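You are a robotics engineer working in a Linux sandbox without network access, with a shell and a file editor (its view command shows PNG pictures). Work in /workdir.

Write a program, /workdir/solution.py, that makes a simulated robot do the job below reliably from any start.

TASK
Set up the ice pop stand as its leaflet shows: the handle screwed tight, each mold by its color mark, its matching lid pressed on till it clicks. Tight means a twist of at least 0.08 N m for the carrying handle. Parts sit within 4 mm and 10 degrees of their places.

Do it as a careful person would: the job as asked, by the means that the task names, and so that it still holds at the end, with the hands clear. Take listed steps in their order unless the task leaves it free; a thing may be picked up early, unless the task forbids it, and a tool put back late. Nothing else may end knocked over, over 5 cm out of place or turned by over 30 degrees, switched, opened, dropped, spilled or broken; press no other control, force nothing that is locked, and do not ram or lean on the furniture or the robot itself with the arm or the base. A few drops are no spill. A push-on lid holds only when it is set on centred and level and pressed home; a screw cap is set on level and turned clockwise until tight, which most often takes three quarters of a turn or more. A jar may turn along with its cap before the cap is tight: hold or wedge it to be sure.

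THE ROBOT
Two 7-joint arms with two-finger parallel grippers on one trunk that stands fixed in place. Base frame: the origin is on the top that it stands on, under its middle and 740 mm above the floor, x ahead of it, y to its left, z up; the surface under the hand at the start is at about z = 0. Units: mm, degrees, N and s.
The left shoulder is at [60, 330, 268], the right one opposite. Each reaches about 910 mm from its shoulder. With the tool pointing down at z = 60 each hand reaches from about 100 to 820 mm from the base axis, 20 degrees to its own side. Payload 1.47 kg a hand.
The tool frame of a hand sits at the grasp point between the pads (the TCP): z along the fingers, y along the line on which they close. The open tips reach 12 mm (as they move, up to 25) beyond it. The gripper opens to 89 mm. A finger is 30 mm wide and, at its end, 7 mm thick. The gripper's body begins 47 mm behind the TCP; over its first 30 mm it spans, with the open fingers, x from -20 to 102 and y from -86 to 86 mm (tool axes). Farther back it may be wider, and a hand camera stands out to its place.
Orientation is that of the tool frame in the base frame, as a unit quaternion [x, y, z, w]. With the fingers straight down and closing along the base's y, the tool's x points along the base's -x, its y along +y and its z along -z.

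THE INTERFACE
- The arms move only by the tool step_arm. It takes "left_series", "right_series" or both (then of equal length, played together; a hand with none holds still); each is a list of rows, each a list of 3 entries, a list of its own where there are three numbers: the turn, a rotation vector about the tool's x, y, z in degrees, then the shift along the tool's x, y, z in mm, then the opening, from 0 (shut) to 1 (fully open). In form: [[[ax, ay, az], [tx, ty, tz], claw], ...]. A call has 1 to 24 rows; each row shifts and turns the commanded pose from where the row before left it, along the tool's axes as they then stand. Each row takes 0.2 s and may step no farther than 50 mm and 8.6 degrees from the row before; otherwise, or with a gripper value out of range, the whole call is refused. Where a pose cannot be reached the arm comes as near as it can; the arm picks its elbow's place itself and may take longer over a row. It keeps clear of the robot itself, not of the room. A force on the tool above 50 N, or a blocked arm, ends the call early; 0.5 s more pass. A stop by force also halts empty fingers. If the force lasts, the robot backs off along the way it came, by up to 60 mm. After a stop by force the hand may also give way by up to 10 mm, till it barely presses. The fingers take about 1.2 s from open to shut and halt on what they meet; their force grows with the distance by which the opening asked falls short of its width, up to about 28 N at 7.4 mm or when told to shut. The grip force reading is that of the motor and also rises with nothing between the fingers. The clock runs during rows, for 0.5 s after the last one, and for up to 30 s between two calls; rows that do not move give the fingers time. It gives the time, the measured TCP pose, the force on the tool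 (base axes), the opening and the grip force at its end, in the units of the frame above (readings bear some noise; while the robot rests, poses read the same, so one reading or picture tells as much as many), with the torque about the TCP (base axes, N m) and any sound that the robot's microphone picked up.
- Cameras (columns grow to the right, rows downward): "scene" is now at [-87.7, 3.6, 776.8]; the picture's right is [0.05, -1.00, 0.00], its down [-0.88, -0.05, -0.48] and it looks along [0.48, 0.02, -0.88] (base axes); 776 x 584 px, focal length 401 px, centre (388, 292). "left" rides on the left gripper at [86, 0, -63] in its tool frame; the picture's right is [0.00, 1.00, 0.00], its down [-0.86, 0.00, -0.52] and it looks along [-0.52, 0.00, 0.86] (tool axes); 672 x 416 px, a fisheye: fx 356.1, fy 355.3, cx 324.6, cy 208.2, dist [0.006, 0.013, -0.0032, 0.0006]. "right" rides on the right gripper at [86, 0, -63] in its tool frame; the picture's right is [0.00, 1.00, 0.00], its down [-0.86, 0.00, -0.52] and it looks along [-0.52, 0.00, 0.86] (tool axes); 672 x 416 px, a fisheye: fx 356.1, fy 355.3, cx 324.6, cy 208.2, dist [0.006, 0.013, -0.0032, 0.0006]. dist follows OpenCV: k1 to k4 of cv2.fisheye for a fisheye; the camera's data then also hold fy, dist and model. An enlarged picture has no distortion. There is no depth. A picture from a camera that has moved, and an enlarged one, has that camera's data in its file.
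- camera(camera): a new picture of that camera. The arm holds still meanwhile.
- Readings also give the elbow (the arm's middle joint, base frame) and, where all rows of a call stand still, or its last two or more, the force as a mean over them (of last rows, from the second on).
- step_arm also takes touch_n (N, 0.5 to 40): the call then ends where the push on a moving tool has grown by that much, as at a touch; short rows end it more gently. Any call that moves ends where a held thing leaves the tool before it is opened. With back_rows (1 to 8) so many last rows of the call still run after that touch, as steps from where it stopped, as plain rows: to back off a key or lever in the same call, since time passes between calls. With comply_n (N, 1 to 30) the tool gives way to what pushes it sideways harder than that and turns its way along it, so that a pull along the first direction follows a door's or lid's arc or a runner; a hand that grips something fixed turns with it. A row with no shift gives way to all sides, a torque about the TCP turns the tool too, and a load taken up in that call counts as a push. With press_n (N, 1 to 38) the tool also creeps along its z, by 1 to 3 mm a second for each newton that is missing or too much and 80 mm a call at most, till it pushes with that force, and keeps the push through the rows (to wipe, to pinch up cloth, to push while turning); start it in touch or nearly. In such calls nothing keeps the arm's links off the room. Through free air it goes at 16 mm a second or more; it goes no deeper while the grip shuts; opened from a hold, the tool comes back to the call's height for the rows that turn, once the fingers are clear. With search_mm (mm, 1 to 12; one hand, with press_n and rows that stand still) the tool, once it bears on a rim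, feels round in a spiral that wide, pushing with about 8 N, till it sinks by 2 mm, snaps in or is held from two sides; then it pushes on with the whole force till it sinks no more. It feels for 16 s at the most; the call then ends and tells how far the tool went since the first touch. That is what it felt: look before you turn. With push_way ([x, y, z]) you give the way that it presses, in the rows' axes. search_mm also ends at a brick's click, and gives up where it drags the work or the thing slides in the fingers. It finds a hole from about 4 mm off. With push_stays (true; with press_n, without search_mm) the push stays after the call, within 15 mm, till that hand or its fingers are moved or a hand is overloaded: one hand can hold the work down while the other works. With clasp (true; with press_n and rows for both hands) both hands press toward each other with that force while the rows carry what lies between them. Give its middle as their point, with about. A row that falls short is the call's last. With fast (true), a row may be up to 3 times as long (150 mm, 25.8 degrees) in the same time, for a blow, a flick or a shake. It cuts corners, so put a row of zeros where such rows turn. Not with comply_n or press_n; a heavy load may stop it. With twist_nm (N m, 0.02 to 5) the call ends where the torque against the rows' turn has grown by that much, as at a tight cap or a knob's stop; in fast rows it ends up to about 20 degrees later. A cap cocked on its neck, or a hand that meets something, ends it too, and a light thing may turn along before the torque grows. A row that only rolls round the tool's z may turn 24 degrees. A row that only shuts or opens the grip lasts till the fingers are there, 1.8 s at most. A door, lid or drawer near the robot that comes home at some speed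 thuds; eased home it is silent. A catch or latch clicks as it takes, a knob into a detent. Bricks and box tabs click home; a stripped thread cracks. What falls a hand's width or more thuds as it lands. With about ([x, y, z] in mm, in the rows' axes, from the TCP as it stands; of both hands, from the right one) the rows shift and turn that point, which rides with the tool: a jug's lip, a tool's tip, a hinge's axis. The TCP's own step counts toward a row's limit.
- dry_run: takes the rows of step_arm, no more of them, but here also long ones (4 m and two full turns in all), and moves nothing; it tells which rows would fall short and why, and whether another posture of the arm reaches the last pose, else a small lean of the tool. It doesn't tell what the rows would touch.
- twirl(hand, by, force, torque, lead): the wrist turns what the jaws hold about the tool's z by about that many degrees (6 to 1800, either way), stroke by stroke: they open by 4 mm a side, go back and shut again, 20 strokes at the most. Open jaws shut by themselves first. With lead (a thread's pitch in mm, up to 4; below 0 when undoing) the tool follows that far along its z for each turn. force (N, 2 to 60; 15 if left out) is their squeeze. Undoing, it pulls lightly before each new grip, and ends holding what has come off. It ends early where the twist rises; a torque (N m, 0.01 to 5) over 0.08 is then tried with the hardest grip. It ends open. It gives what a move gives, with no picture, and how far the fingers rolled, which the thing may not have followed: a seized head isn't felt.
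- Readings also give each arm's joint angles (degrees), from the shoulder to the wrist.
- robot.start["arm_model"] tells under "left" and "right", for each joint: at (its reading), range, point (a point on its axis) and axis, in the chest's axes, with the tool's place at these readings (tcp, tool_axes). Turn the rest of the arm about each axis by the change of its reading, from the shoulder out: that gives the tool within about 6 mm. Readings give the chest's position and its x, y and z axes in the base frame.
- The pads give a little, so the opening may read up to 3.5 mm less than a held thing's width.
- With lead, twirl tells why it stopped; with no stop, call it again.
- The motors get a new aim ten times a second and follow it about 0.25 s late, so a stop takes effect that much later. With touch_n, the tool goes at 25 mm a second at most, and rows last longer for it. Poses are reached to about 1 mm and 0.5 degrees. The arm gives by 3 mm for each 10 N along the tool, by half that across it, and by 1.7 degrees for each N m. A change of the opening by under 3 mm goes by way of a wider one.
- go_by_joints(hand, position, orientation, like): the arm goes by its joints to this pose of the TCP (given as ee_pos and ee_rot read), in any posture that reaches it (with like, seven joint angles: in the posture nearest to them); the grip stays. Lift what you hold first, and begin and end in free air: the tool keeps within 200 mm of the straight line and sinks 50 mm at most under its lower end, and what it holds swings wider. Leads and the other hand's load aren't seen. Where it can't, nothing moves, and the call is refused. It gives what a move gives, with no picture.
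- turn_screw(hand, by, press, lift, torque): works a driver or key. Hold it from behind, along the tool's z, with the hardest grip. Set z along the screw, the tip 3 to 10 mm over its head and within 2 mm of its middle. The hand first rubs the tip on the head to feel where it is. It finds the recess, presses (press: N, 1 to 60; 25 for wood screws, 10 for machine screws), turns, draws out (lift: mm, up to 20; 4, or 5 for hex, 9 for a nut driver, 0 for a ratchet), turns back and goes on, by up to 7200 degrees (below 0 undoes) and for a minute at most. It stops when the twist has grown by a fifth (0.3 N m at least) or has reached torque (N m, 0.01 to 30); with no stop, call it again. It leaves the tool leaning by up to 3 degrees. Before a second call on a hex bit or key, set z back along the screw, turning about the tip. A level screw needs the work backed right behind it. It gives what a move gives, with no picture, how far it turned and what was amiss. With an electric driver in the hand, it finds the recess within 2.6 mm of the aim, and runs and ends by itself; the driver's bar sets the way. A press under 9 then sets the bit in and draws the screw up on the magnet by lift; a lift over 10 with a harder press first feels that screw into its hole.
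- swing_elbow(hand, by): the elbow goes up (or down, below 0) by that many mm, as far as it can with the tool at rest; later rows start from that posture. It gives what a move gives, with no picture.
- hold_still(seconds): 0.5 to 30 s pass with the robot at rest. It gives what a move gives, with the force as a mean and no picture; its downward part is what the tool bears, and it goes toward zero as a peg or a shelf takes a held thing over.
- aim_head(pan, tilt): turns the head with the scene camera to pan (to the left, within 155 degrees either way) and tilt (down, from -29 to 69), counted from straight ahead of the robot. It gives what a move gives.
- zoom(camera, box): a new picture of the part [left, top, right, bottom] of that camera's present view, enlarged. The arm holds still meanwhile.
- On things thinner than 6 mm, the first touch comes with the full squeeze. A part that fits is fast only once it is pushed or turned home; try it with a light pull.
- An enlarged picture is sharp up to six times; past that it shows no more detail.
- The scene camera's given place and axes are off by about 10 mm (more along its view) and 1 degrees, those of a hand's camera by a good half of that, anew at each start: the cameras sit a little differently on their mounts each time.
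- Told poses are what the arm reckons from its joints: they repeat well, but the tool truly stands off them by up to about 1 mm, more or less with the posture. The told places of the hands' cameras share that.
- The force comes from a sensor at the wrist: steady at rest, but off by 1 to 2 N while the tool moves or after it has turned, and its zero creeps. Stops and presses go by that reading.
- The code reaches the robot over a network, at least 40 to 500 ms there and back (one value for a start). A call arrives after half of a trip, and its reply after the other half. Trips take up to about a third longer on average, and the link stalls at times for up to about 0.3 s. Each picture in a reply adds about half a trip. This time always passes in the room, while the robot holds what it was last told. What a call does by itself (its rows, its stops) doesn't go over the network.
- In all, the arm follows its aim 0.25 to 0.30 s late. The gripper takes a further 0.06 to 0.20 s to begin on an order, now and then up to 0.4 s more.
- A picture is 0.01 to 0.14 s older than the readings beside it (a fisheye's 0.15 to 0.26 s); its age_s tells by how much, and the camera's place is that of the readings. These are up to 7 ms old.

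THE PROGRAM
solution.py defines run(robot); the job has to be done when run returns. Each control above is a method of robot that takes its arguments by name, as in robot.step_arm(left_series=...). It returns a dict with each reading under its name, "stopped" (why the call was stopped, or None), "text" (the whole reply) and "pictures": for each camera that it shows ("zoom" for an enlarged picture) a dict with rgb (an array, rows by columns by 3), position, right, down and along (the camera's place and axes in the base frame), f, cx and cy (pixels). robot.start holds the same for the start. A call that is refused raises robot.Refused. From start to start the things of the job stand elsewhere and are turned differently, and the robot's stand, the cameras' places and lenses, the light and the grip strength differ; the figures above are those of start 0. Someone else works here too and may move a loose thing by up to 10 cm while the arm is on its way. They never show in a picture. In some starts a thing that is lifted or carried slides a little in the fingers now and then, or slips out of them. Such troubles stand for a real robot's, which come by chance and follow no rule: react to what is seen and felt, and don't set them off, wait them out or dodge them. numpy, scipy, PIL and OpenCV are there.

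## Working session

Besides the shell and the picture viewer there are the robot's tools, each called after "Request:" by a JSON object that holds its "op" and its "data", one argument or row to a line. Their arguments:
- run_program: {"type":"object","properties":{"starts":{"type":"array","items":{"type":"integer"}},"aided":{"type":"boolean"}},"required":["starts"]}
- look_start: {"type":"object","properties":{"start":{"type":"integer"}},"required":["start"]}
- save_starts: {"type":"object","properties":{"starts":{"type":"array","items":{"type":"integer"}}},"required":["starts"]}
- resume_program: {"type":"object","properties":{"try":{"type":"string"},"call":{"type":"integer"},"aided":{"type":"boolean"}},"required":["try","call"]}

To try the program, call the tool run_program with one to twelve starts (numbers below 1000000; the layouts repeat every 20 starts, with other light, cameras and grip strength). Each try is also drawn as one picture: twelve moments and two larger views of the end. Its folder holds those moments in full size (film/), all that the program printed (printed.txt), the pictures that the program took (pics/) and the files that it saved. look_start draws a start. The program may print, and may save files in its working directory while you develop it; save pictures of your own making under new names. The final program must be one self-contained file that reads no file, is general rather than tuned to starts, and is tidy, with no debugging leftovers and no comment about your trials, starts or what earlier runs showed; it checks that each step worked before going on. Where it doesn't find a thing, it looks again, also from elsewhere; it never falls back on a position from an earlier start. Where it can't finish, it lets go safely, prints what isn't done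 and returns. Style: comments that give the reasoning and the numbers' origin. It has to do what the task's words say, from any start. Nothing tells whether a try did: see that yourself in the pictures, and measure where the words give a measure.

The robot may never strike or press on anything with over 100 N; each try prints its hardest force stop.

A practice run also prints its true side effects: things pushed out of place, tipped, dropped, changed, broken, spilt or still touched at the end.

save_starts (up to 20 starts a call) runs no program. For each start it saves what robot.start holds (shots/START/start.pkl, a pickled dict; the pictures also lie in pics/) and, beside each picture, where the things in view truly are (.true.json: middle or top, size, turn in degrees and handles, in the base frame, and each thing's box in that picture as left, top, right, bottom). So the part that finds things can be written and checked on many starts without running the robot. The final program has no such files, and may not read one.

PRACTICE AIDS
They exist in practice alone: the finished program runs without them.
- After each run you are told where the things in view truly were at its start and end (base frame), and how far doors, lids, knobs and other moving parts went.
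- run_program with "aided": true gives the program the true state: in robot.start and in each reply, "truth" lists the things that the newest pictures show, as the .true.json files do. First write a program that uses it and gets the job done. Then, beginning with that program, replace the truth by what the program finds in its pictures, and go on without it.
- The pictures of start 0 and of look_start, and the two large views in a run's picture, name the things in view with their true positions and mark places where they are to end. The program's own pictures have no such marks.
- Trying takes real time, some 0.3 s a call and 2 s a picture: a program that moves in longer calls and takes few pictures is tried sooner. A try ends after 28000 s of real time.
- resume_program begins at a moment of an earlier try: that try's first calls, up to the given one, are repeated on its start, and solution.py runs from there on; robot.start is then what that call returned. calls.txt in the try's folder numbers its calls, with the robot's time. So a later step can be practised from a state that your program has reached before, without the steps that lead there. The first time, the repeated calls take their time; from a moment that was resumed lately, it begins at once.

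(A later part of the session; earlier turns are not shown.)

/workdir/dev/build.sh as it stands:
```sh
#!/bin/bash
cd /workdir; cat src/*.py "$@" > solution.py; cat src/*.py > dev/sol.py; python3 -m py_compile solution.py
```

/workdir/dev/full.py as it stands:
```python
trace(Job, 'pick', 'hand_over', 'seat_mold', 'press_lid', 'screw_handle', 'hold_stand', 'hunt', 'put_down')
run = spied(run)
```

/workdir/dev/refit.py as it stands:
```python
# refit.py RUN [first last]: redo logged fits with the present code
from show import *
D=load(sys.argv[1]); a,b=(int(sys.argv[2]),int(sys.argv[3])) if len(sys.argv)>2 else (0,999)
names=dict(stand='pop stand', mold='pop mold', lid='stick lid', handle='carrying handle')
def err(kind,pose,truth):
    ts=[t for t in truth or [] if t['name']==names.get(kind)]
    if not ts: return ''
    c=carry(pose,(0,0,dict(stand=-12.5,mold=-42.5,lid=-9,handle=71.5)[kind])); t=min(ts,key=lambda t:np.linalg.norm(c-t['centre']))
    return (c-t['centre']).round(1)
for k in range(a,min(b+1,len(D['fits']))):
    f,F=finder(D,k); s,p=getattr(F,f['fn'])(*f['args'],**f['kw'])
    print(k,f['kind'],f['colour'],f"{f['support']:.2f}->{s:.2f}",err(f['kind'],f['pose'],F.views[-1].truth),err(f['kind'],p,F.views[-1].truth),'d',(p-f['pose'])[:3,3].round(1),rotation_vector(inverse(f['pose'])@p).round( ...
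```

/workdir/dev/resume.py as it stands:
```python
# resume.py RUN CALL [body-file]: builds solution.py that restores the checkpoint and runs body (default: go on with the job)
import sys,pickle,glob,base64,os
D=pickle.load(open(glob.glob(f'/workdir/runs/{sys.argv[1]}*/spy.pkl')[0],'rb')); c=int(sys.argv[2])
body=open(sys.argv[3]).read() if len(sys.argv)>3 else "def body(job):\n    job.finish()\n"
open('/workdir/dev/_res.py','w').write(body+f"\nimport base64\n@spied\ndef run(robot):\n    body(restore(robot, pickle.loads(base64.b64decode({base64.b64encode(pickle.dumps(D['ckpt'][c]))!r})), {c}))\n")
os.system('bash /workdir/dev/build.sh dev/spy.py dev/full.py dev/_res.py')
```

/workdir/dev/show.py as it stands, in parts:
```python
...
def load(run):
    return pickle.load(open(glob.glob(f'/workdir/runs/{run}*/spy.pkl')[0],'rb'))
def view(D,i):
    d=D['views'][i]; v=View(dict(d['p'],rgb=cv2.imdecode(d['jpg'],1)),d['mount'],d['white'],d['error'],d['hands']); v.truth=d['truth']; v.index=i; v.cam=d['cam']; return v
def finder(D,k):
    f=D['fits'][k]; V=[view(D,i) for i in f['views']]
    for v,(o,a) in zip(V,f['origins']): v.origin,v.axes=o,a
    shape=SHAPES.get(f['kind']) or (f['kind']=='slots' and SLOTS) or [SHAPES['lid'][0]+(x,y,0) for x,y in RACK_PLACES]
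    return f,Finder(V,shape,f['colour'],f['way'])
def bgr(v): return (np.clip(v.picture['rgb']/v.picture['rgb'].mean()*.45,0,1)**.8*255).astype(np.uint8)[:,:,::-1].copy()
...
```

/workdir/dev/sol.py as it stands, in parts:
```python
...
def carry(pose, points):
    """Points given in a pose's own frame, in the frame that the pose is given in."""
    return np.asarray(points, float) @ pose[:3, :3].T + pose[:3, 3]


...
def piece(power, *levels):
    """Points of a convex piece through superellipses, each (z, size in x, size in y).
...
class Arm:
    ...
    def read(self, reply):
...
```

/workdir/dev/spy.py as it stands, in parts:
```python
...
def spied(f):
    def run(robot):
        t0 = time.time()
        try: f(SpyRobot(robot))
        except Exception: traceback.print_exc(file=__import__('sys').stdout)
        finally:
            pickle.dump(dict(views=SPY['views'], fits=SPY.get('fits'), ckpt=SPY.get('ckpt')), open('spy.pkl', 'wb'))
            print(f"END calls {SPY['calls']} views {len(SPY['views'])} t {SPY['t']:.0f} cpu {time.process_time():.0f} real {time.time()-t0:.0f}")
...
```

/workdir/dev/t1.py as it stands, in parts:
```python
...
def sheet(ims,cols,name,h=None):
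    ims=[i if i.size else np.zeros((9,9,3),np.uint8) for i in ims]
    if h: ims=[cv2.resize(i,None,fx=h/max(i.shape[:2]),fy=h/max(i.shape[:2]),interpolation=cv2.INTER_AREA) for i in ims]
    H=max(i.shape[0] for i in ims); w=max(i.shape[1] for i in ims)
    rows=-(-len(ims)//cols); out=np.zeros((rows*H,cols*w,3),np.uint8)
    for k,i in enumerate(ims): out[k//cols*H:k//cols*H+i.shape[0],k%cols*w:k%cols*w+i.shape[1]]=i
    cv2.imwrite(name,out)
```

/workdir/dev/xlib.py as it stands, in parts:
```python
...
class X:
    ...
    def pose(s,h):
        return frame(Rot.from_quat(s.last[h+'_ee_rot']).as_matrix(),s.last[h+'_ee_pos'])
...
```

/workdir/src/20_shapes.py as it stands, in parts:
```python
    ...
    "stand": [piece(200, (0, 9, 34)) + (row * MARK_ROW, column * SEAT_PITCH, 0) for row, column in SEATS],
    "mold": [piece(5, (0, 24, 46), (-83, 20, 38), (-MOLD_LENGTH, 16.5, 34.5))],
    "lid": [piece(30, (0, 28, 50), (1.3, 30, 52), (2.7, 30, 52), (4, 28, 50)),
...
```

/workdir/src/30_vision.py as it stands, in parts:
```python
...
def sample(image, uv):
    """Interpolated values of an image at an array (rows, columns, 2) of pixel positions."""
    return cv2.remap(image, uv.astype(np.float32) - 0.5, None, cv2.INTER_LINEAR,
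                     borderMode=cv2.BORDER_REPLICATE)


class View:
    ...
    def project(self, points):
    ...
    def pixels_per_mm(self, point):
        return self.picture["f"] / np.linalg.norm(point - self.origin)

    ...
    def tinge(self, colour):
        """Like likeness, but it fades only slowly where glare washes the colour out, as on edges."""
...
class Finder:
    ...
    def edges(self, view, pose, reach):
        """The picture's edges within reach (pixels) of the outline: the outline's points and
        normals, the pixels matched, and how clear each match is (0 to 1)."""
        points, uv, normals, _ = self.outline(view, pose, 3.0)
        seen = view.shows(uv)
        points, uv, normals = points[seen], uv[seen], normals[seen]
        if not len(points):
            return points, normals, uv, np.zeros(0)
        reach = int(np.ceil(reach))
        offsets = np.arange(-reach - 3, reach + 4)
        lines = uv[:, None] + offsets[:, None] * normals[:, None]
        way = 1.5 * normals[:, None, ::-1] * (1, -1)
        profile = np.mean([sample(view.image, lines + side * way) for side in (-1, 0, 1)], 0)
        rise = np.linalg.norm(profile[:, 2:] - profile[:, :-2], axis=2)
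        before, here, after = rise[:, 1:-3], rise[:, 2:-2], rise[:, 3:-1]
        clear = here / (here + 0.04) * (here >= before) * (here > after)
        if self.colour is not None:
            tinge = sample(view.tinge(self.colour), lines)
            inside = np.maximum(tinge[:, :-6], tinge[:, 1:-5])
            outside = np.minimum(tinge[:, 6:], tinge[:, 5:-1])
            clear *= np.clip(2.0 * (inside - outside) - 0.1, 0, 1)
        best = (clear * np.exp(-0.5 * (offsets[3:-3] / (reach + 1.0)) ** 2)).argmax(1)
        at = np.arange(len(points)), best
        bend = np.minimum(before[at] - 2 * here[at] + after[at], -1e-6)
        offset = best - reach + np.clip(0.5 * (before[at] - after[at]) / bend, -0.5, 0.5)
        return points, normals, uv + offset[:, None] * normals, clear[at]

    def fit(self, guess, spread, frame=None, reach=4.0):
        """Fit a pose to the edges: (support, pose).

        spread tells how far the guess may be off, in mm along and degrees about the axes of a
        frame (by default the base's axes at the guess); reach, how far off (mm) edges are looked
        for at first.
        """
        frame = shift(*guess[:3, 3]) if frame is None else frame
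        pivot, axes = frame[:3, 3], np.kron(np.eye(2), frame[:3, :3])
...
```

View /workdir/pics/a.png

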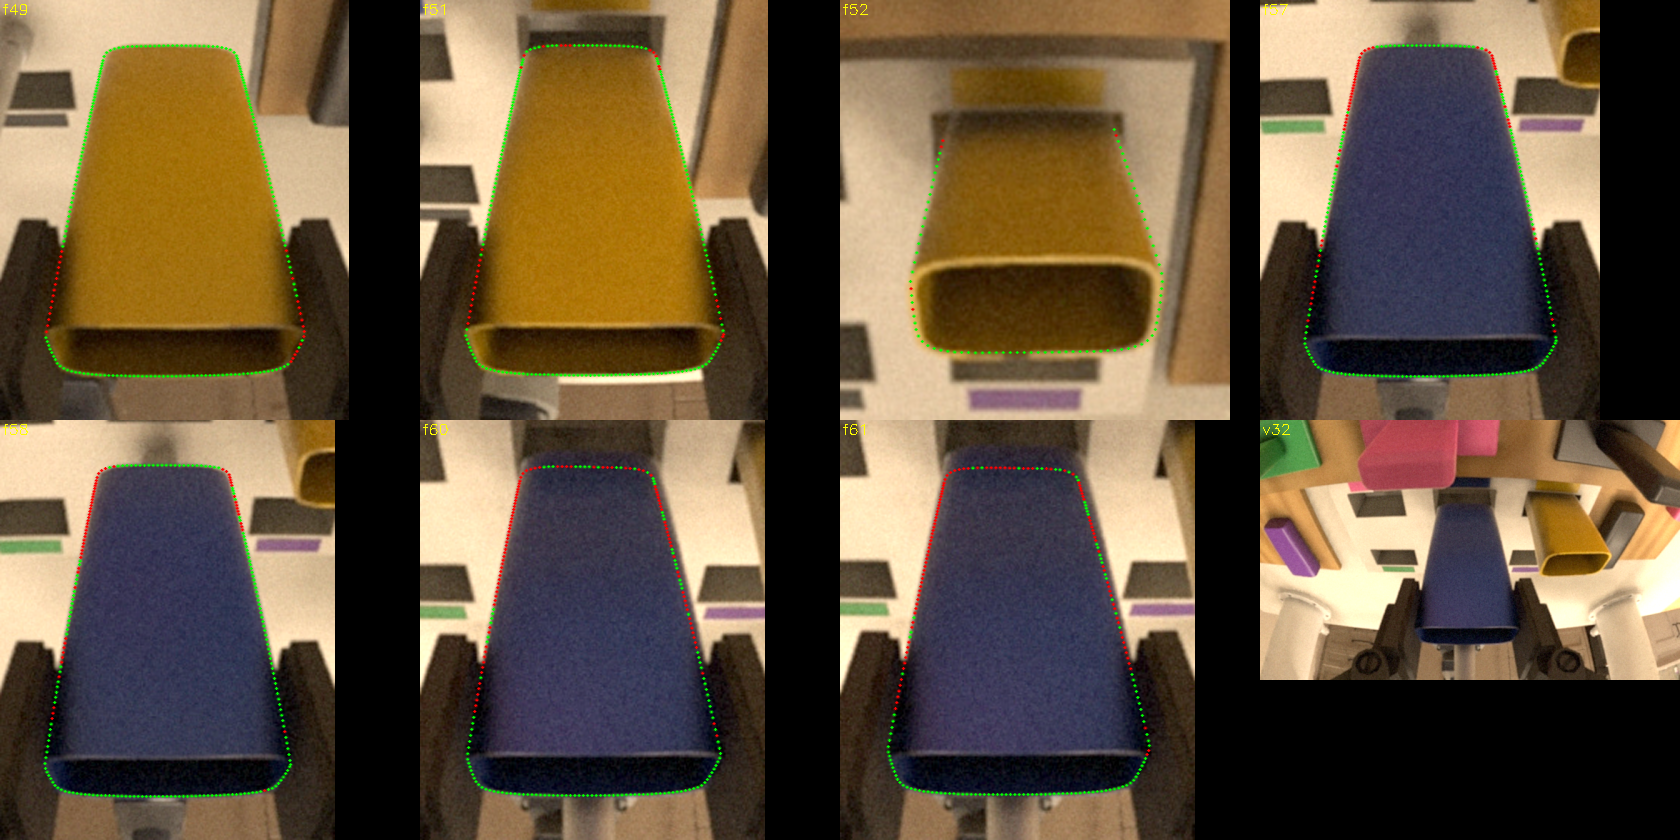

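```bash
cd /workdir/dev && cat > t12.py <<'E'
from show import *
D=load('014'); f,F=finder(D,60); v=F.views[0]
uv=v.project(carry(f['pose'],np.concatenate(F.shape))); a=np.clip(uv.min(0)-25,0,9999).astype(int); b=(uv.max(0)+25).astype(int)
ims=[bgr(v)[a[1]:b[1],a[0]:b[0]]]
g=np.linalg.norm(np.dstack([cv2.Sobel(v.image,5,1,0,ksize=1),cv2.Sobel(v.image,5,0,1,ksize=1)]),axis=2)
lg=np.log(v.image+.05); g2=np.linalg.norm(np.dstack([cv2.Sobel(lg,5,1,0,ksize=1),cv2.Sobel(lg,5,0,1,ksize=1)]),axis=2)
for m in (v.tinge('blue'),np.clip(g*4,0,1),np.clip(g2,0,1)):
    ims.append(cv2.cvtColor((m[a[1]:b[1],a[0]:b[0]]*255).astype(np.uint8),cv2.COLOR_GRAY2BGR))
sheet(ims,4,'/workdir/pics/a.png',600)
y=int(uv[:,1].min())+30; x=int(uv[-32:,0].min())
print(np.c_[v.image[y,x-16:x+20:2],v.tinge('blue')[y,x-16:x+20:2]].T)
y=int(uv[:,1].min()); x=int(uv[-32:,0].mean())
print(np.c_[v.image[y-20:y+20:2,x],v.tinge('blue')[y-20:y+20:2,x]].T)
print(v.pixels_per_mm(f['pose'][:3,3]))
E
python3 t12.py
```

```text
[[0.85 0.85 0.83 0.73 0.46 0.28 0.23 0.19 0.17 0.16 0.17 0.16 0.15 0.15 0.15 0.14 0.15 0.15]
 [0.84 0.85 0.84 0.73 0.46 0.28 0.23 0.19 0.17 0.16 0.17 0.18 0.16 0.15 0.15 0.13 0.15 0.15]
 [0.84 0.84 0.84 0.74 0.49 0.35 0.33 0.3  0.28 0.26 0.29 0.3  0.28 0.27 0.27 0.26 0.28 0.29]
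 [0.   0.   0.   0.02 0.04 0.16 0.3  0.33 0.34 0.35 0.35 0.72 0.52 0.43 0.45 0.43 0.59 0.61]]
[[0.13 0.15 0.15 0.16 0.15 0.12 0.11 0.1  0.08 0.09 0.1  0.09 0.09 0.1  0.1  0.1  0.12 0.1  0.1  0.11]
 [0.11 0.12 0.13 0.14 0.13 0.1  0.09 0.08 0.07 0.08 0.1  0.09 0.1  0.11 0.11 0.11 0.13 0.11 0.11 0.12]
 [0.1  0.11 0.11 0.11 0.12 0.13 0.15 0.15 0.14 0.18 0.19 0.19 0.21 0.23 0.21 0.22 0.25 0.23 0.23 0.25]
 [0.   0.   0.   0.   0.   0.   0.05 0.04 0.11 0.28 0.49 0.54 0.85 0.79 0.82 0.85 0.86 0.9  0.8  0.78]]
3.425087668853568
```

View /workdir/pics/a.png

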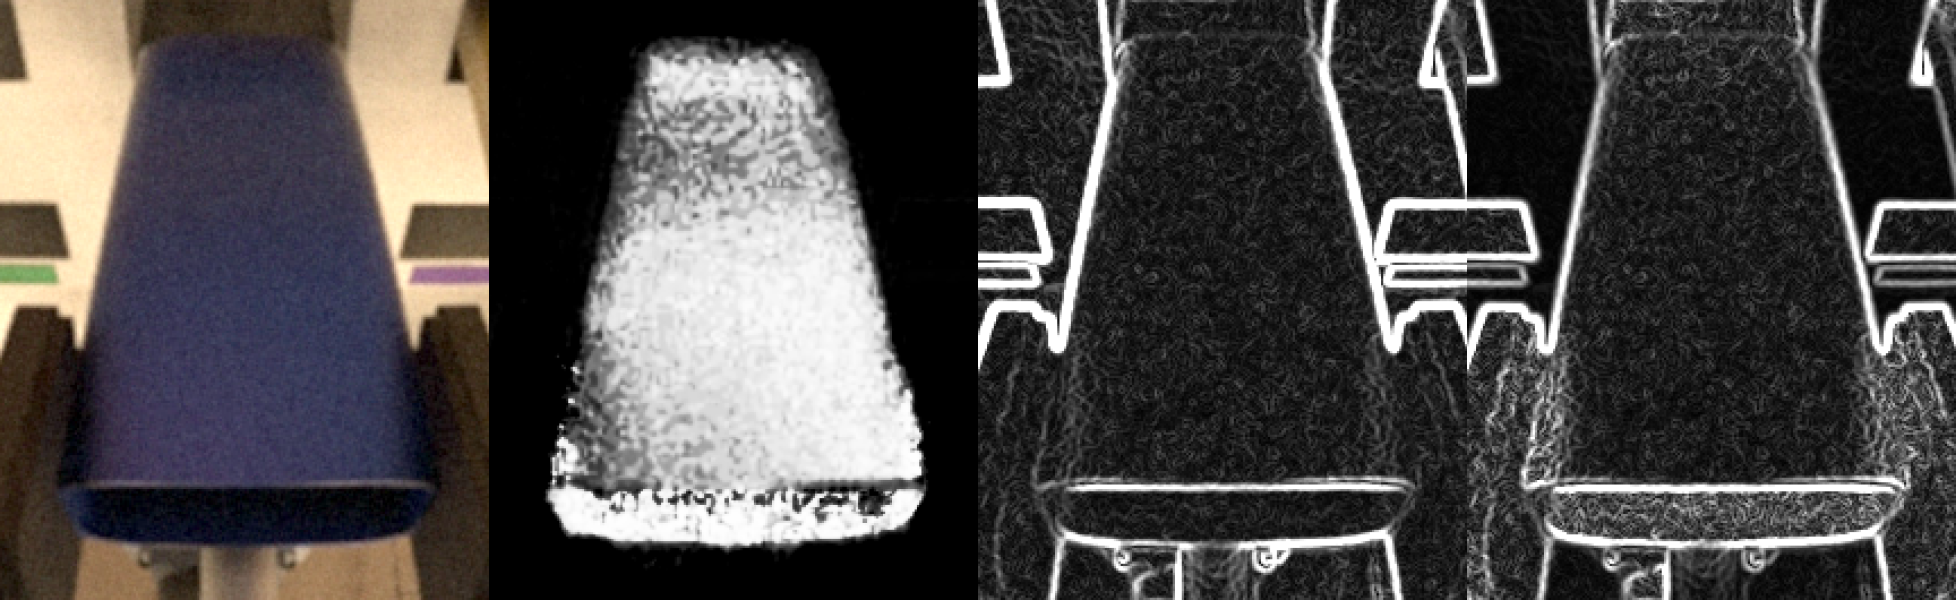

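```bash
cd /workdir && python3 - <<'E'
p='src/30_vision.py'; s=open(p).read()
old=s[s.index("        reach = int(np.ceil(reach))\n"):s.index("    def fit(self, guess")]
new='''        scale, reach = view.pixels_per_mm(pose[:3, 3]), int(np.ceil(reach))
        deep = int(max(3, 3.5 * scale))     # glossy parts mirror their ground for 3 mm from the outline
        lines = uv[:, None] + np.arange(-reach - deep, reach + 4)[:, None] * normals[:, None]
        way = max(1.0, 0.4 * scale) * normals[:, None, ::-1] * (1, -1)

        def profile(image):
            return np.mean([sample(image, lines + side * way) for side in (-2, -1, 0, 1, 2)], 0)

        def at(values, offset):
            return values[:, deep + offset:deep + offset + 2 * reach + 1]

        shade = profile(view.image)
        before, here, after = [np.linalg.norm(at(shade, k + 1) - at(shade, k - 1), axis=2) for k in (-1, 0, 1)]
        clear = here / (here + 0.04) * (here >= before) * (here > after)
        if self.colour is not None:
            tinge = profile(view.tinge(self.colour))
            inside = np.max([at(tinge, -2), at(tinge, -3), np.mean([at(tinge, -k) for k in range(2, deep + 1)], 0)], 0)
            clear *= np.sqrt(np.clip(2.0 * (inside - np.minimum(at(tinge, 2), at(tinge, 3))) - 0.1, 0, 1))
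            clear *= here ** 2 / (here ** 2 + 0.03 ** 2)
        offsets = np.arange(-reach, reach + 1)
        best = np.arange(len(points)), (clear * np.exp(-0.5 * (offsets / (reach + 1.0)) ** 2)).argmax(1)
        bend = np.minimum(before[best] - 2 * here[best] + after[best], -1e-6)
        offset = offsets[best[1]] + np.clip(0.5 * (before[best] - after[best]) / bend, -0.5, 0.5)
        return points, normals, uv + offset[:, None] * normals, clear[best]

'''
s=s.replace(old,new)
open(p,'w').write(s)
E
bash dev/build.sh; cd dev; sed -i 's/    return (c-t\[.centre.\]).round(1)/    return f"{(c-t['"'"'centre'"'"']).round(1)} {angle_between(pose[:3,2],(0,0,1))-t['"'"'tilt'"'"']:.0f}"/' refit.py; python3 refit.py 014 17 | cut -c1-150; python3 refit.py 013 41 | cut -c1-150
```

```text
Traceback (most recent call last):
  File "/workdir/dev/refit.py", line 3, in <module>
    D=load(sys.argv[1]); a,b=(int(sys.argv[2]),int(sys.argv[3])) if len(sys.argv)>2 else (0,999)
                                                   ~~~~~~~~^^^
IndexError: list index out of range
Traceback (most recent call last):
  File "/workdir/dev/refit.py", line 3, in <module>
    D=load(sys.argv[1]); a,b=(int(sys.argv[2]),int(sys.argv[3])) if len(sys.argv)>2 else (0,999)
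                                                   ~~~~~~~~^^^
IndexError: list index out of range
```

```bash
cd /workdir/dev; python3 refit.py 014 8 99 | cut -c1-150; python3 refit.py 013 41 99 | cut -c1-150
```

```text
8 stand any 0.84->0.85 [ 1.8 -0.8  5.7] 0 [ 1.8 -0.8  5.7] 0 d [0. 0. 0.] [ 0.  0. -0.]
9 stand any 0.99->1.00 [-1.9 -2.4  5.6] 0 [-1.8 -2.4  5.6] 0 d [ 0. -0.  0.] [-0.  0.  0.]
10 stand any 0.83->0.84 [-0.5  1.6  6.4] 1 [-0.5  1.6  6.3] 1 d [-0.  0. -0.] [ 0. -0. -0.]
11 stand any 0.98->0.99 [-2.8  0.9  5.5] 0 [-2.8  0.9  5.5] 0 d [-0. -0.  0.] [0. 0. 0.]
12 stand any 0.92->0.97 [ 9.2 -2.   7. ] 0 [ 9.1 -2.   7. ] 0 d [-0.  0. -0.] [ 0.  0. -0.]
13 stand any 0.99->1.00 [1.9 9.  6.3] 0 [1.8 9.  6.3] 0 d [-0. -0. -0.] [-0.  0. -0.]
14 stand any 0.97->0.99 [-5.8  1.2  9.7] 0 [-5.8  1.2  9.7] 0 d [-0.  0. -0.] [ 0. -0.  0.]
15 stand any 0.99->1.00 [-8.3  1.5  7.2] 0 [-8.3  1.5  7.2] 0 d [0. 0. 0.] [-0. -0. -0.]
16 stand any 0.95->0.94 [-13.8  22.4  14. ] 2 [-13.9  22.4  14.2] 2 d [-0.1 -0.   0.1] [-0.  0. -0.]
17 rack any 0.85->0.88   d [0. 0. 0.] [0. 0. 0.]
18 lid yellow 0.89->0.91 [-0.7 -1.2  0.2] 0 [-0.5 -1.1  0.1] 0 d [ 0.2  0.1 -0.1] [-0.1  0.  -0.1]
19 lid blue 0.93->0.94 [-2.  -0.4  0.3] 0 [-2.  -0.4  0.3] 0 d [ 0. -0. -0.] [-0.  -0.  -0.1]
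20 lid pink 0.85->0.84 [-0.4 -0.5  0. ] 1 [-0.4 -0.6  0. ] 1 d [-0. -0. -0.] [-0.  0. -0.]
21 lid purple 0.87->0.89 [-1.4 -0.9  0.4] 0 [-1.4 -0.9  0.4] 0 d [ 0.  0. -0.] [0. 0. 0.]
22 lid black 0.81->0.84 [-0.9 -0.4 -0.6] 1 [-0.9 -0.4 -0.6] 1 d [-0.  0.  0.] [-0.  0. -0.]
23 lid green 0.93->0.92 [-0.1 -0.4 -0. ] 1 [-0.2 -0.4 -0. ] 1 d [-0. -0. -0.] [ 0.  0. -0.]
24 mold yellow 0.88->0.89 [ 0.6 -0.8  0.7] -0 [ 0.6 -0.8  0.7] -0 d [-0.  -0.1  0. ] [ 0. -0. -0.]
25 mold blue 0.82->0.86 [ 1.  -1.5  0.9] -0 [ 1.  -1.5  0.9] -0 d [-0. -0.  0.] [0.1 0.  0. ]
26 mold pink 0.86->0.87 [-1.2  0.2  0.1] -0 [-1.2  0.2  0.1] -0 d [ 0.  0. -0.] [-0. -0. -0.]
27 mold purple 0.89->0.90 [ 0.1 -0.3  0.4] -0 [ 0.1 -0.3  0.4] -0 d [ 0.  0. -0.] [-0.  0. -0.]
28 mold black 0.57->0.70 [-0.6  0.3 -0.6] -0 [-0.6  0.2 -0.7] -0 d [ 0.  -0.1 -0. ] [ 0.  0. -0.]
29 mold green 0.84->0.84 [ 0.4 -0.6  0.2] -0 [ 0.4 -0.6  0.2] -0 d [-0. -0.  0.] [ 0. -0. -0.]
30 handle None 0.78->0.77 [-0.7 -0.6 -0.6] 0 [-0.7 -0.5 -0.5] 0 d [0.  0.  0.1] [-0. -0.  0.]
31 handle None 0.91->0.91 [-0.1 -0.2 -0.5] 0 [-0.  -0.2 -0.4] 0 d [0. 0. 0.] [-0. -0.  0.]
32 handle None 0.94->0.94 [-0.1 -0.2 -0.1] 0 [-0.1 -0.2 -0.1] 0 d [ 0.  0. -0.] [ 0. -0. -0.]
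33 stand any 0.98->1.00 [-0.8  0.1 -0.4] 0 [-0.8  0.1 -0.4] 0 d [-0.  0. -0.] [ 0. -0. -0.]
34 handle None 0.91->0.91 [ 0.1 -0.7  0.3] 0 [ 0.1 -0.7  0.3] 0 d [-0. -0. -0.] [ 0. -0.  0.]
35 slots None 1.00->1.00   d [-0. -0.  0.] [ 0. -0. -0.]
36 slots None 1.00->1.00   d [0. 0. 0.] [ 0. -0. -0.]
37 handle None 1.00->1.00 [-0.9 -0.2  0.7] 0 [-0.9 -0.2  0.7] 0 d [-0. -0.  0.] [ 0. -0.  0.]
38 slots None 1.00->1.00   d [ 0.  0. -0.] [-0. -0. -0.]
39 slots None 1.00->1.00   d [ 0. -0.  0.] [-0.  0. -0.]
40 handle None 1.00->1.00 [-1.3 -0.   0.3] -1 [-1.3 -0.   0.3] -1 d [-0. -0.  0.] [ 0. -0. -0.]
41 slots None 1.00->1.00   d [ 0.  0. -0.] [-0.  0.  0.]
42 slots None 1.00->1.00   d [-0. -0. -0.] [-0. -0.  0.]
43 handle None 1.00->1.00 [-1.1  0.2  1. ] 0 [-1.1  0.2  1.1] 0 d [-0. -0.  0.] [0. 0. 0.]
44 mold yellow 0.90->1.00 [-0.2 -0.9  0.3] -0 [-0.3 -0.9  0.3] -0 d [-0.  0. -0.] [-0.  0. -0.]
45 mold yellow 0.94->1.00 [-0.3 -0.6  0.1] -0 [-0.3 -0.6  0.1] -0 d [0. 0. 0.] [-0.  0.  0.]
46 mold yellow 0.66->0.78 [-0.1 -0.1  0.3] -1 [-0.2 -0.5  0.1] -2 d [-0.1 -0.1  0. ] [-0.1  0.6 -0.7]
47 mold yellow 0.69->0.78 [-0.3 -0.7  0.1] -2 [-0.3 -0.7  0.1] -2 d [-0.1 -0.1 -0.1] [-0.  -0.2 -0.6]
48 stand any 0.99->1.00 [-0.  -0.8 -0.4] 0 [-0.  -0.8 -0.4] 0 d [-0.  0. -0.] [-0.  0.  0.]
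49 mold yellow 0.89->0.92 [-0.8 -0.4 -1.3] -1 [-0.8 -0.4 -1.3] -1 d [-0.  0. -0.] [ 0. -0.  0.]
50 stand any 0.96->0.98 [ 0.1 -0.8 -0.4] 0 [ 0.1 -0.8 -0.4] 0 d [-0. -0.  0.] [-0.  0. -0.]
51 mold yellow 0.85->0.93 [-1.4 -0.7 -1.1] -1 [-1.4 -0.7 -1.1] -1 d [ 0.  0. -0.] [ 0.  -0.  -0.1]
52 mold yellow 0.87->0.99 [-1.5 -0.9 -2.5] 1 [-1.3 -0.9 -2.3] 1 d [ 0.2 -0.2  0.2] [ 0.3  0.1 -0.1]
53 mold blue 0.84->0.86 [-0.2 -0.2  0.1] -0 [-0.2 -0.2  0.1] -0 d [0. 0. 0.] [ 0. -0.  0.]
54 mold blue 0.84->0.86 [-0.8 -0.2 -0.4] -0 [-0.6 -0.2 -0.3] -0 d [0.2 0.  0.1] [-0.  0. -0.]
55 mold blue 0.81->0.90 [-0.7 -0.8 -0.2] 2 [-0.7 -0.7 -0.2] 2 d [ 0.   0.1 -0. ] [ 0.  -0.1 -0. ]
56 stand any 0.98->0.99 [-0.1 -0.8 -0.3] 0 [-0.1 -0.8 -0.3] 0 d [-0.  0. -0.] [-0.  0. -0.]
57 mold blue 0.73->0.90 [-0.5 -0.2 -1. ] -0 [-0.8 -0.2 -1.1] -0 d [-0.3 -0.  -0.1] [-0.   0.  -0.1]
58 mold blue 0.76->0.93 [-1.7 -0.3 -1.4] 1 [-1.6 -0.2 -1.4] 1 d [0.3 0.1 0. ] [ 0.1 -0.4 -0.2]
59 stand any 0.84->0.93 [-0.2 -0.8 -0.3] 0 [-0.2 -0.8 -0.3] 0 d [-0. -0.  0.] [ 0. -0. -0.]
60 mold blue 0.49->0.84 [-5.3  0.2 -2.2] 3 [-1.8 -0.5 -1.5] -1 d [ 0.8 -0.2  0.9] [0.6 3.7 1. ]
61 mold blue 0.52->0.84 [-5.5  0.  -2. ] 6 [-1.9 -0.5 -1.5] -1 d [-1.1 -0.1  0.9] [0.5 6.3 0.6]
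41 mold yellow 0.43->0.78 [-0.1 -0.5 -0. ] 0 [-0.1 -0.6  0.1] 0 d [0.  0.  0.2] [-0.1  0.2 -0. ]
42 mold yellow 0.37->0.78 [0.2 0.1 0. ] -0 [ 0.1 -0.3  0.1] 0 d [-0.2 -0.5 -0. ] [-0.1 -0.2 -0. ]
```

```bash
cd /workdir/dev; cat > t13.py <<'E'
from show import *
names=dict(stand='pop stand', mold='pop mold', lid='stick lid', handle='carrying handle')
D=load('014')
for label,shape in dict(a=[piece(5,(0,24,46),(-83,20,38),(-85,16.5,34.5))],b=[piece(5,(0,23.6,45.6),(-83,19.6,37.6),(-85,16.5,34.5))],c=[piece(5,(0,23.2,45.2),(-83,19.2,37.2),(-85,16,34))],d=[piece(5,(0,23.6,45.6),(-83,19.2,37.2),(-85,15.5,33.5))]).items():
    out=[]
    for k in (44,45,46,49,51,52,53,55,57,60):
        f,F=finder(D,k); F.shape=shape; s,p=F.fit(f['args'][0],*f['args'][1:],**f['kw'])
        c=carry(p,(0,0,-42.5)); t=min([t for t in F.views[-1].truth if t['name']=='pop mold'],key=lambda t:np.linalg.norm(c-t['centre']))
        out.append(f"{s:.2f}{(c-t['centre']).round(1)}")
    print(label,*out)
print(t)
E
python3 t13.py
```

```text
a 1.00[-0.3 -0.9  0.3] 1.00[-0.3 -0.6  0.1] 0.78[-0.2 -0.5  0.1] 0.92[-0.8 -0.4 -1.3] 0.93[-1.4 -0.7 -1.1] 0.99[-1.3 -0.9 -2.3] 0.86[-0.2 -0.2  0.1] 0.90[-0.7 -0.7 -0.2] 0.90[-0.8 -0.2 -1.1] 0.84[-1.8 -0.5 -1.5]
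b 1.00[ 0.1 -0.9  1. ] 1.00[-0.1 -0.6  0.5] 0.78[-0.3 -0.7  0.3] 0.92[-0.1 -0.4 -1. ] 0.93[-0.7 -0.7 -0.8] 0.98[-0.9 -0.8 -1.7] 0.86[ 0.1 -0.2  0.8] 0.90[-0.6 -0.7 -0.2] 0.90[-0.1 -0.2 -0.8] 0.83[-1.1 -0.5 -1.2]
c 1.00[ 0.4 -0.9  1.6] 1.00[ 0.2 -0.6  1.1] 0.77[-0.4 -0.7  0.3] 0.93[ 0.6 -0.4 -0.6] 0.94[-0.  -0.7 -0.4] 0.97[-0.4 -0.8 -0.9] 0.86[ 0.6 -0.3  1.6] 0.88[-0.6 -0.5 -0.2] 0.90[ 0.6 -0.2 -0.4] 0.84[-0.4 -0.5 -0.9]
d 1.00[ 0.4 -0.9  1.3] 1.00[ 0.2 -0.6  0.8] 0.75[-0.3 -0.5  0.2] 0.92[ 0.2 -0.4 -0.9] 0.94[-0.4 -0.7 -0.6] 0.98[-0.8 -0.8 -1.5] 0.87[ 0.5 -0.3  1.3] 0.90[-0.7 -0.5 -0.3] 0.90[ 0.3 -0.2 -0.7] 0.84[-0.7 -0.5 -1.1]
{'name': 'pop mold', 'centre': [336.0, -8.0, 91.0], 'size': [46.0, 24.0, 85.0], 'yaw': 90.0, 'tilt': 2, 'foot_top_z': [48.0, 133.0]}
```

```bash
cd /workdir; sed -i 's/piece(5, (0, 24, 46), (-83, 20, 38), /piece(5, (0, 23.6, 45.6), (-83, 19.6, 37.6), /' src/20_shapes.py; cat > dev/b1.py <<'E'
def body(job):
    job.fit(job.lids['yellow'])
    job.fit(job.molds['blue'])
    job.fit(job.lids['blue'])
E
python3 dev/resume.py 014 97 dev/b1.py
```

```text
(no output)
```

Request:
{"op": "resume_program", "data": {
  "try": "014_start6",
  "call": 97,
  "aided": true
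}}

```text
start 6: the program ran to its end; ended at 331 s after 31 calls; force stops 0; side effects: none; picture: runs/015_start6/film.png
truly, at the start (base frame, mm): pop stand middle [303.0, -7.0, 25.0], turned -90.0 degrees; pop mold middle [267.0, 203.0, 21.0], turned -93.0 degrees; pop mold middle [391.0, 195.0, 21.0], turned -93.0 degrees; pop mold middle [332.0, 285.0, 21.0], turned -93.0 degrees; pop mold middle [446.0, 278.0, 21.0], turned -93.0 degrees; pop mold middle [286.0, -170.0, 21.0], turned -90.0 degrees; pop mold middle [371.0, -256.0, 21.0], turned -90.0 degrees; stick lid middle [410.0, 83.0, 71.0], turned -90.0 degrees; stick lid middle [410.0, 7.0, 71.0], turned -90.0 degrees; stick lid middle [410.0, -69.0, 71.0], turned -90.0 degrees; stick lid middle [478.0, 83.0, 71.0], turned -90.0 degrees; stick lid middle [478.0, 7.0, 71.0], turned -90.0 degrees; stick lid middle [478.0, -69.0, 71.0], turned -90.0 degrees; carrying handle middle [466.0, -192.0, 82.0], turned 16.0 degrees; lid rack middle [449.0, 7.0, 40.0], turned -90.0 degrees; ice pop leaflet middle [620.0, -7.0, 133.0], turned -90.0 degrees
truly, at the end (base frame, mm): pop stand middle [303.0, -7.0, 25.0], turned -90.0 degrees; pop mold middle [267.0, 203.0, 21.0], turned -93.0 degrees; pop mold middle [336.0, -74.0, 50.0], turned 90.0 degrees; pop mold middle [332.0, 285.0, 21.0], turned -93.0 degrees; pop mold middle [446.0, 278.0, 21.0], turned -93.0 degrees; pop mold middle [286.0, -170.0, 21.0], turned -90.0 degrees; pop mold middle [371.0, -256.0, 21.0], turned -90.0 degrees; stick lid middle [410.0, 83.0, 71.0], turned -90.0 degrees; stick lid middle [410.0, 7.0, 71.0], turned -90.0 degrees; stick lid middle [410.0, -69.0, 71.0], turned -90.0 degrees; stick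 lid middle [336.0, -74.0, 83.0], turned 90.0 degrees; stick lid middle [478.0, 7.0, 71.0], turned -90.0 degrees; stick lid middle [478.0, -69.0, 71.0], turned -90.0 degrees; carrying handle middle [303.0, -7.0, 109.0], turned 156.0 degrees; lid rack middle [449.0, 7.0, 40.0], turned -90.0 degrees; handle board middle [374.0, -213.0, 16.0], turned -90.0 degrees
^^^^^^^^^^^^^^^^^^^^^^^^^^^^^^^^^^^^^^^^^^^^^^^^^^^^^^^^^^^^^^^^^^^^^^^^^^^^^^^^^^^^^^^^^^^^^^^^^^^^^^^^^^^^^^^^^^^^^^^^^^^^^^^^^^^^^^^^^^^^^^^^^^^^^^^^^^^^^^^^^^^^^^^^^^^^^^^^^^^^^^^^^^^^^^^^^^^^^^^^^^^^^^^^^^^^^^^^^^^^^^^^^^^^^^^^^^^^^^^^^^^^^^^^^^^^^^^^^^^^^^^^^^^^^^^^^^^^^^^^^^^^^^^^^^^^^^^^^^^^^^^^^^^^^^^^^^^^^^^^^^^^^^^^^^^^^^^^^^^^^^^^^^^^^^^^^^^^^^^^^^^^^^^^^^^^^^^^^^^^^^^^^^^^^^^^^^^^^^^^^^^^^^^^^^^^^^^^^^^^^^^^^^^^^^^^^^^^^^^^^^^^^^^^^^^^^^^^^^^^^^^^^^^^^^^^^^^^^^^^^^^^^^^^^^^^^^^^^^^^^^^^^^^^^^^^^^^^^^^^^^^^^^^^^^^^^^^^^^^^^^^^^^^^^^^^^^^^^^^^^^^^^^^^^^^^^^^^^^^^^^^^^^^^^^^^^^^^^^^^^^^^^^^^^^^^^^^^^^^^^^^^^^^^^^^^^^^^^^^^^^^^^^^^^^^^^^^^^^^^^^^^^^^^^^^^^^^^^^^^^^^^^^^^^^^^^^^^^^^^^^^^^^^^^^^^^^^^^^^^^^^^^^^^^^^^^^^^^^^^^^^^^^^^^^^^^^^^^^^^^^^^^^^^^^^^^^^^^^^^^^^^^^^^^^^^^^^^^^^^^^^^^^^^^^^^^^^^^^^^^^^^^^^^^^^^^^^^^^^^^^^^^^^^^^^^^^^^^^^^^^^^^^^^^^^^^^^^^^^^^^^^^^^^^^^^^^^^^^^^^^^^^^^^^^^^^^^^^^^^^^^^^^^^^^^^^^^^^^^^^^^^^^^^^^^^^^^^^^^^^^^^^^^^^^^^^^^^^^^^^^^^^^^^^^^^^^^^^^^^^^^^^^^^^^^^^^^^^^^^^^^^^^^^^^^^^^^^^^^^^^^^^^^^^^^^^^^^^^^^^^^^^^^^^^^^^^^^^^^^^^^^^^^^^^^^^^^^^^^^^^^^^^^^^^^^^^^^^^^^^^^^^^^^^^^^^^^^^^^^^^^^^^^^^^^^^^^^^^^^^^^^^^^^^^^^^^^^^^^^^^^^^^^^^^^^^^^^^^^^^^^^^^^^^^^^^^^^^^^^^^^^^^^^^^^^^^^^^^^^^^^^^^^^^^^^^^^^^^^^^^^^^^^^^^^^^^^^^^^^^^^^^^^^^^^^^^^^^^^^^^^^^^^^^^^^^^^^^^^^^^^^^^^^^^^^^^^^^^^^^^^^^^^^^^^^^^^^^^^^^^^^^^^^^^^^^^^^^^^^^^^^^^^^^^^^
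  File "solution.py", line 1506, in body
    job.fit(job.lids['yellow'])
    ~~~~~~~^^^^^^^^^^^^^^^^^^^^
  File "solution.py", line 1401, in fit
    {"handle": self.screw_handle, "mold": self.seat_mold, "lid": self.press_lid}[part.kind](arm, fitting[1])
    ~~~~~~~~~~~~~~~~~~~~~~~~~~~~~~~~~~~~~~~~~~~~~~~~~~~~~~~~~~~~~~~~~~~~~~~~~~~~~~~~~~~~~~~^^^^^^^^^^^^^^^^^
  File "solution.py", line 1424, in g
    r = f(*a, **k)
  File "solution.py", line 1334, in press_lid
    self.let_go(arm)
    ~~~~~~~~~~~^^^^^
  File "solution.py", line 1301, in let_go
    self.move(arm, shift(z=30) @ arm.pose, shift(*(4 * self.outward(part) + (0, 0, up))) @ arm.pose)
    ~~~~~~~~~^^^^^^^^^^^^^^^^^^^^^^^^^^^^^^^^^^^^^^^^^^^^^^^^^^^^^^^^^^^^^^^^^^^^^^^^^^^^^^^^^^^^^^^
  File "solution.py", line 828, in move
    self.play(arm, stepped(arm.pose, corners, stride))
    ~~~~~~~~~^^^^^^^^^^^^^^^^^^^^^^^^^^^^^^^^^^^^^^^^^
  File "solution.py", line 817, in play
    raise Trouble(f"the {arm.side} arm fell short: {reply['stopped']}")
<run_path>.Trouble: the left arm fell short: None
END calls 128 views 4 t 331 cpu 3 real 78
```

```bash
cd /workdir; sed -i "s/except Exception: traceback.print_exc(file=__import__('sys').stdout)/except Exception: print('\\\\n'.join(l[:160] for l in traceback.format_exc().split('\\\\n') if l.strip(' ^~'))[-900:])/" dev/spy.py; grep -v '\^\^' runs/015*/printed.txt | cut -c1-260 | head -40; tail -12 runs/015*/calls.txt | cut -c1-250
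```

```text
[101 t283] pick yellow lid
   fit0 lid yellow v0(l1) s0.99 [477.7  84.3  79.7] h-0 err[-0.3  1.3 -0.3] tilt 0/0 0.3s
   fit1 lid yellow v1(l2) s1.00 [478.1  84.2  79.3] h-0 err[ 0.1  1.2 -0.7] tilt 0/0 0.4s
[111 t301] press_lid left 
   fit2 stand any v2(l1) s0.86 [303.   -7.4  37.1] h-0 err[-0.  -0.4 -0.4] tilt 0/0 0.2s
   fit3 lid yellow v2(l1) s0.96 [339.2 -75.9 206.4] h179 err[-1.8 -0.8 -0.6] tilt 0/1 0.1s
   fit4 mold yellow v2(l1) s0.74 [333.3 -74.9  89.9] h0 err[-1.8 -0.4 -2.6] tilt 1/0 0.0s
   fit5 mold yellow v2(l1) s0.76 [333.3 -74.9  89.9] h0 err[-1.7 -0.4 -2.6] tilt 1/0 0.1s
   fit6 stand any v3(l1) s0.88 [303.2  -7.4  37. ] h-0 err[ 0.2 -0.4 -0.5] tilt 0/0 0.2s
   fit7 lid yellow v3(l1) s0.85 [340.3 -74.7 160.1] h-180 err[-1.7 -0.6 -0.9] tilt 1/1 0.1s
   fit8 mold yellow v3(l1) s0.95 [333.7 -74.7  89.9] h-0 err[-1.4 -0.2 -2.6] tilt 1/0 0.0s
   [120 t318] step_arm left [336.2 -74.9 128.9] F[-0.2  0.   0.8] w21.9 stopped in row 9 (left hand): the force on the tool changed by as much as was asked; the commanded pose now li heard: snap
touch at [ 0.  -0.7  1.5] [-0.2  0.   0.8]
press 5 [ 0.5 -0.8  1.3] [-0.8, 0.2, 4.49]
press 10 [ 0.3 -0.5  1. ] [-1.02, 1.02, 8.93]
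press 15 [ 1.  -0.9  1. ] [-1.83, 2.67, 14.22]
press 20 [ 1.4 -1.3  0.9] [-2.34, 4.32, 19.09]
press 25 [ 2.4 -1.5  0.7] [-2.59, 5.49, 23.37]
press 30 [ 3.2 -1.5 -2.3] [-2.63, 5.82, 26.37]
Traceback (most recent call last):
  File "solution.py", line 1497, in run
    try: f(SpyRobot(robot))
  File "solution.py", line 1513, in run
    body(restore(robot, pickle.loads(base64.b64decode(b'gASVQg4AAAAAAAB9lCiMBXBhcnRzlF2UKIwWbnVtcHkuX2NvcmUubXVsdGlhcnJheZSMDF9yZWNvbnN0cnVjdJSTlIwFbnVtcHmUjAduZGFycmF5lJOUSwCFlEMBYpSHlFKUKEsBSwRLBIaUaAaMBWR0eXBllJOUjAJmOJSJiIeUUpQoSwOMATyUTk5OSv////9K/////0sA
  File "solution.py", line 1506, in body
    job.fit(job.lids['yellow'])
  File "solution.py", line 1401, in fit
    {"handle": self.screw_handle, "mold": self.seat_mold, "lid": self.press_lid}[part.kind](arm, fitting[1])
  File "solution.py", line 1424, in g
    r = f(*a, **k)
  File "solution.py", line 1334, in press_lid
    self.let_go(arm)
  File "solution.py", line 1301, in let_go
    self.move(arm, shift(z=30) @ arm.pose, shift(*(4 * self.outward(part) + (0, 0, up))) @ arm.pose)
  File "solution.py", line 828, in move
    self.play(arm, stepped(arm.pose, corners, stride))
  File "solution.py", line 817, in play
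    raise Trouble(f"the {arm.side} arm fell short: {reply['stopped']}")
<run_path>.Trouble: the left arm fell short: None
END calls 128 views 4 t 331 cpu 3 real 78
117 312.0 s step_arm
118 314.5 s step_arm
119 315.6 s step_arm
120 318.0 s step_arm
121 319.5 s step_arm
122 321.0 s step_arm
123 322.5 s step_arm
124 324.0 s step_arm
125 325.4 s step_arm
126 326.9 s step_arm
127 329.5 s step_arm
128 331.4 s step_arm
```

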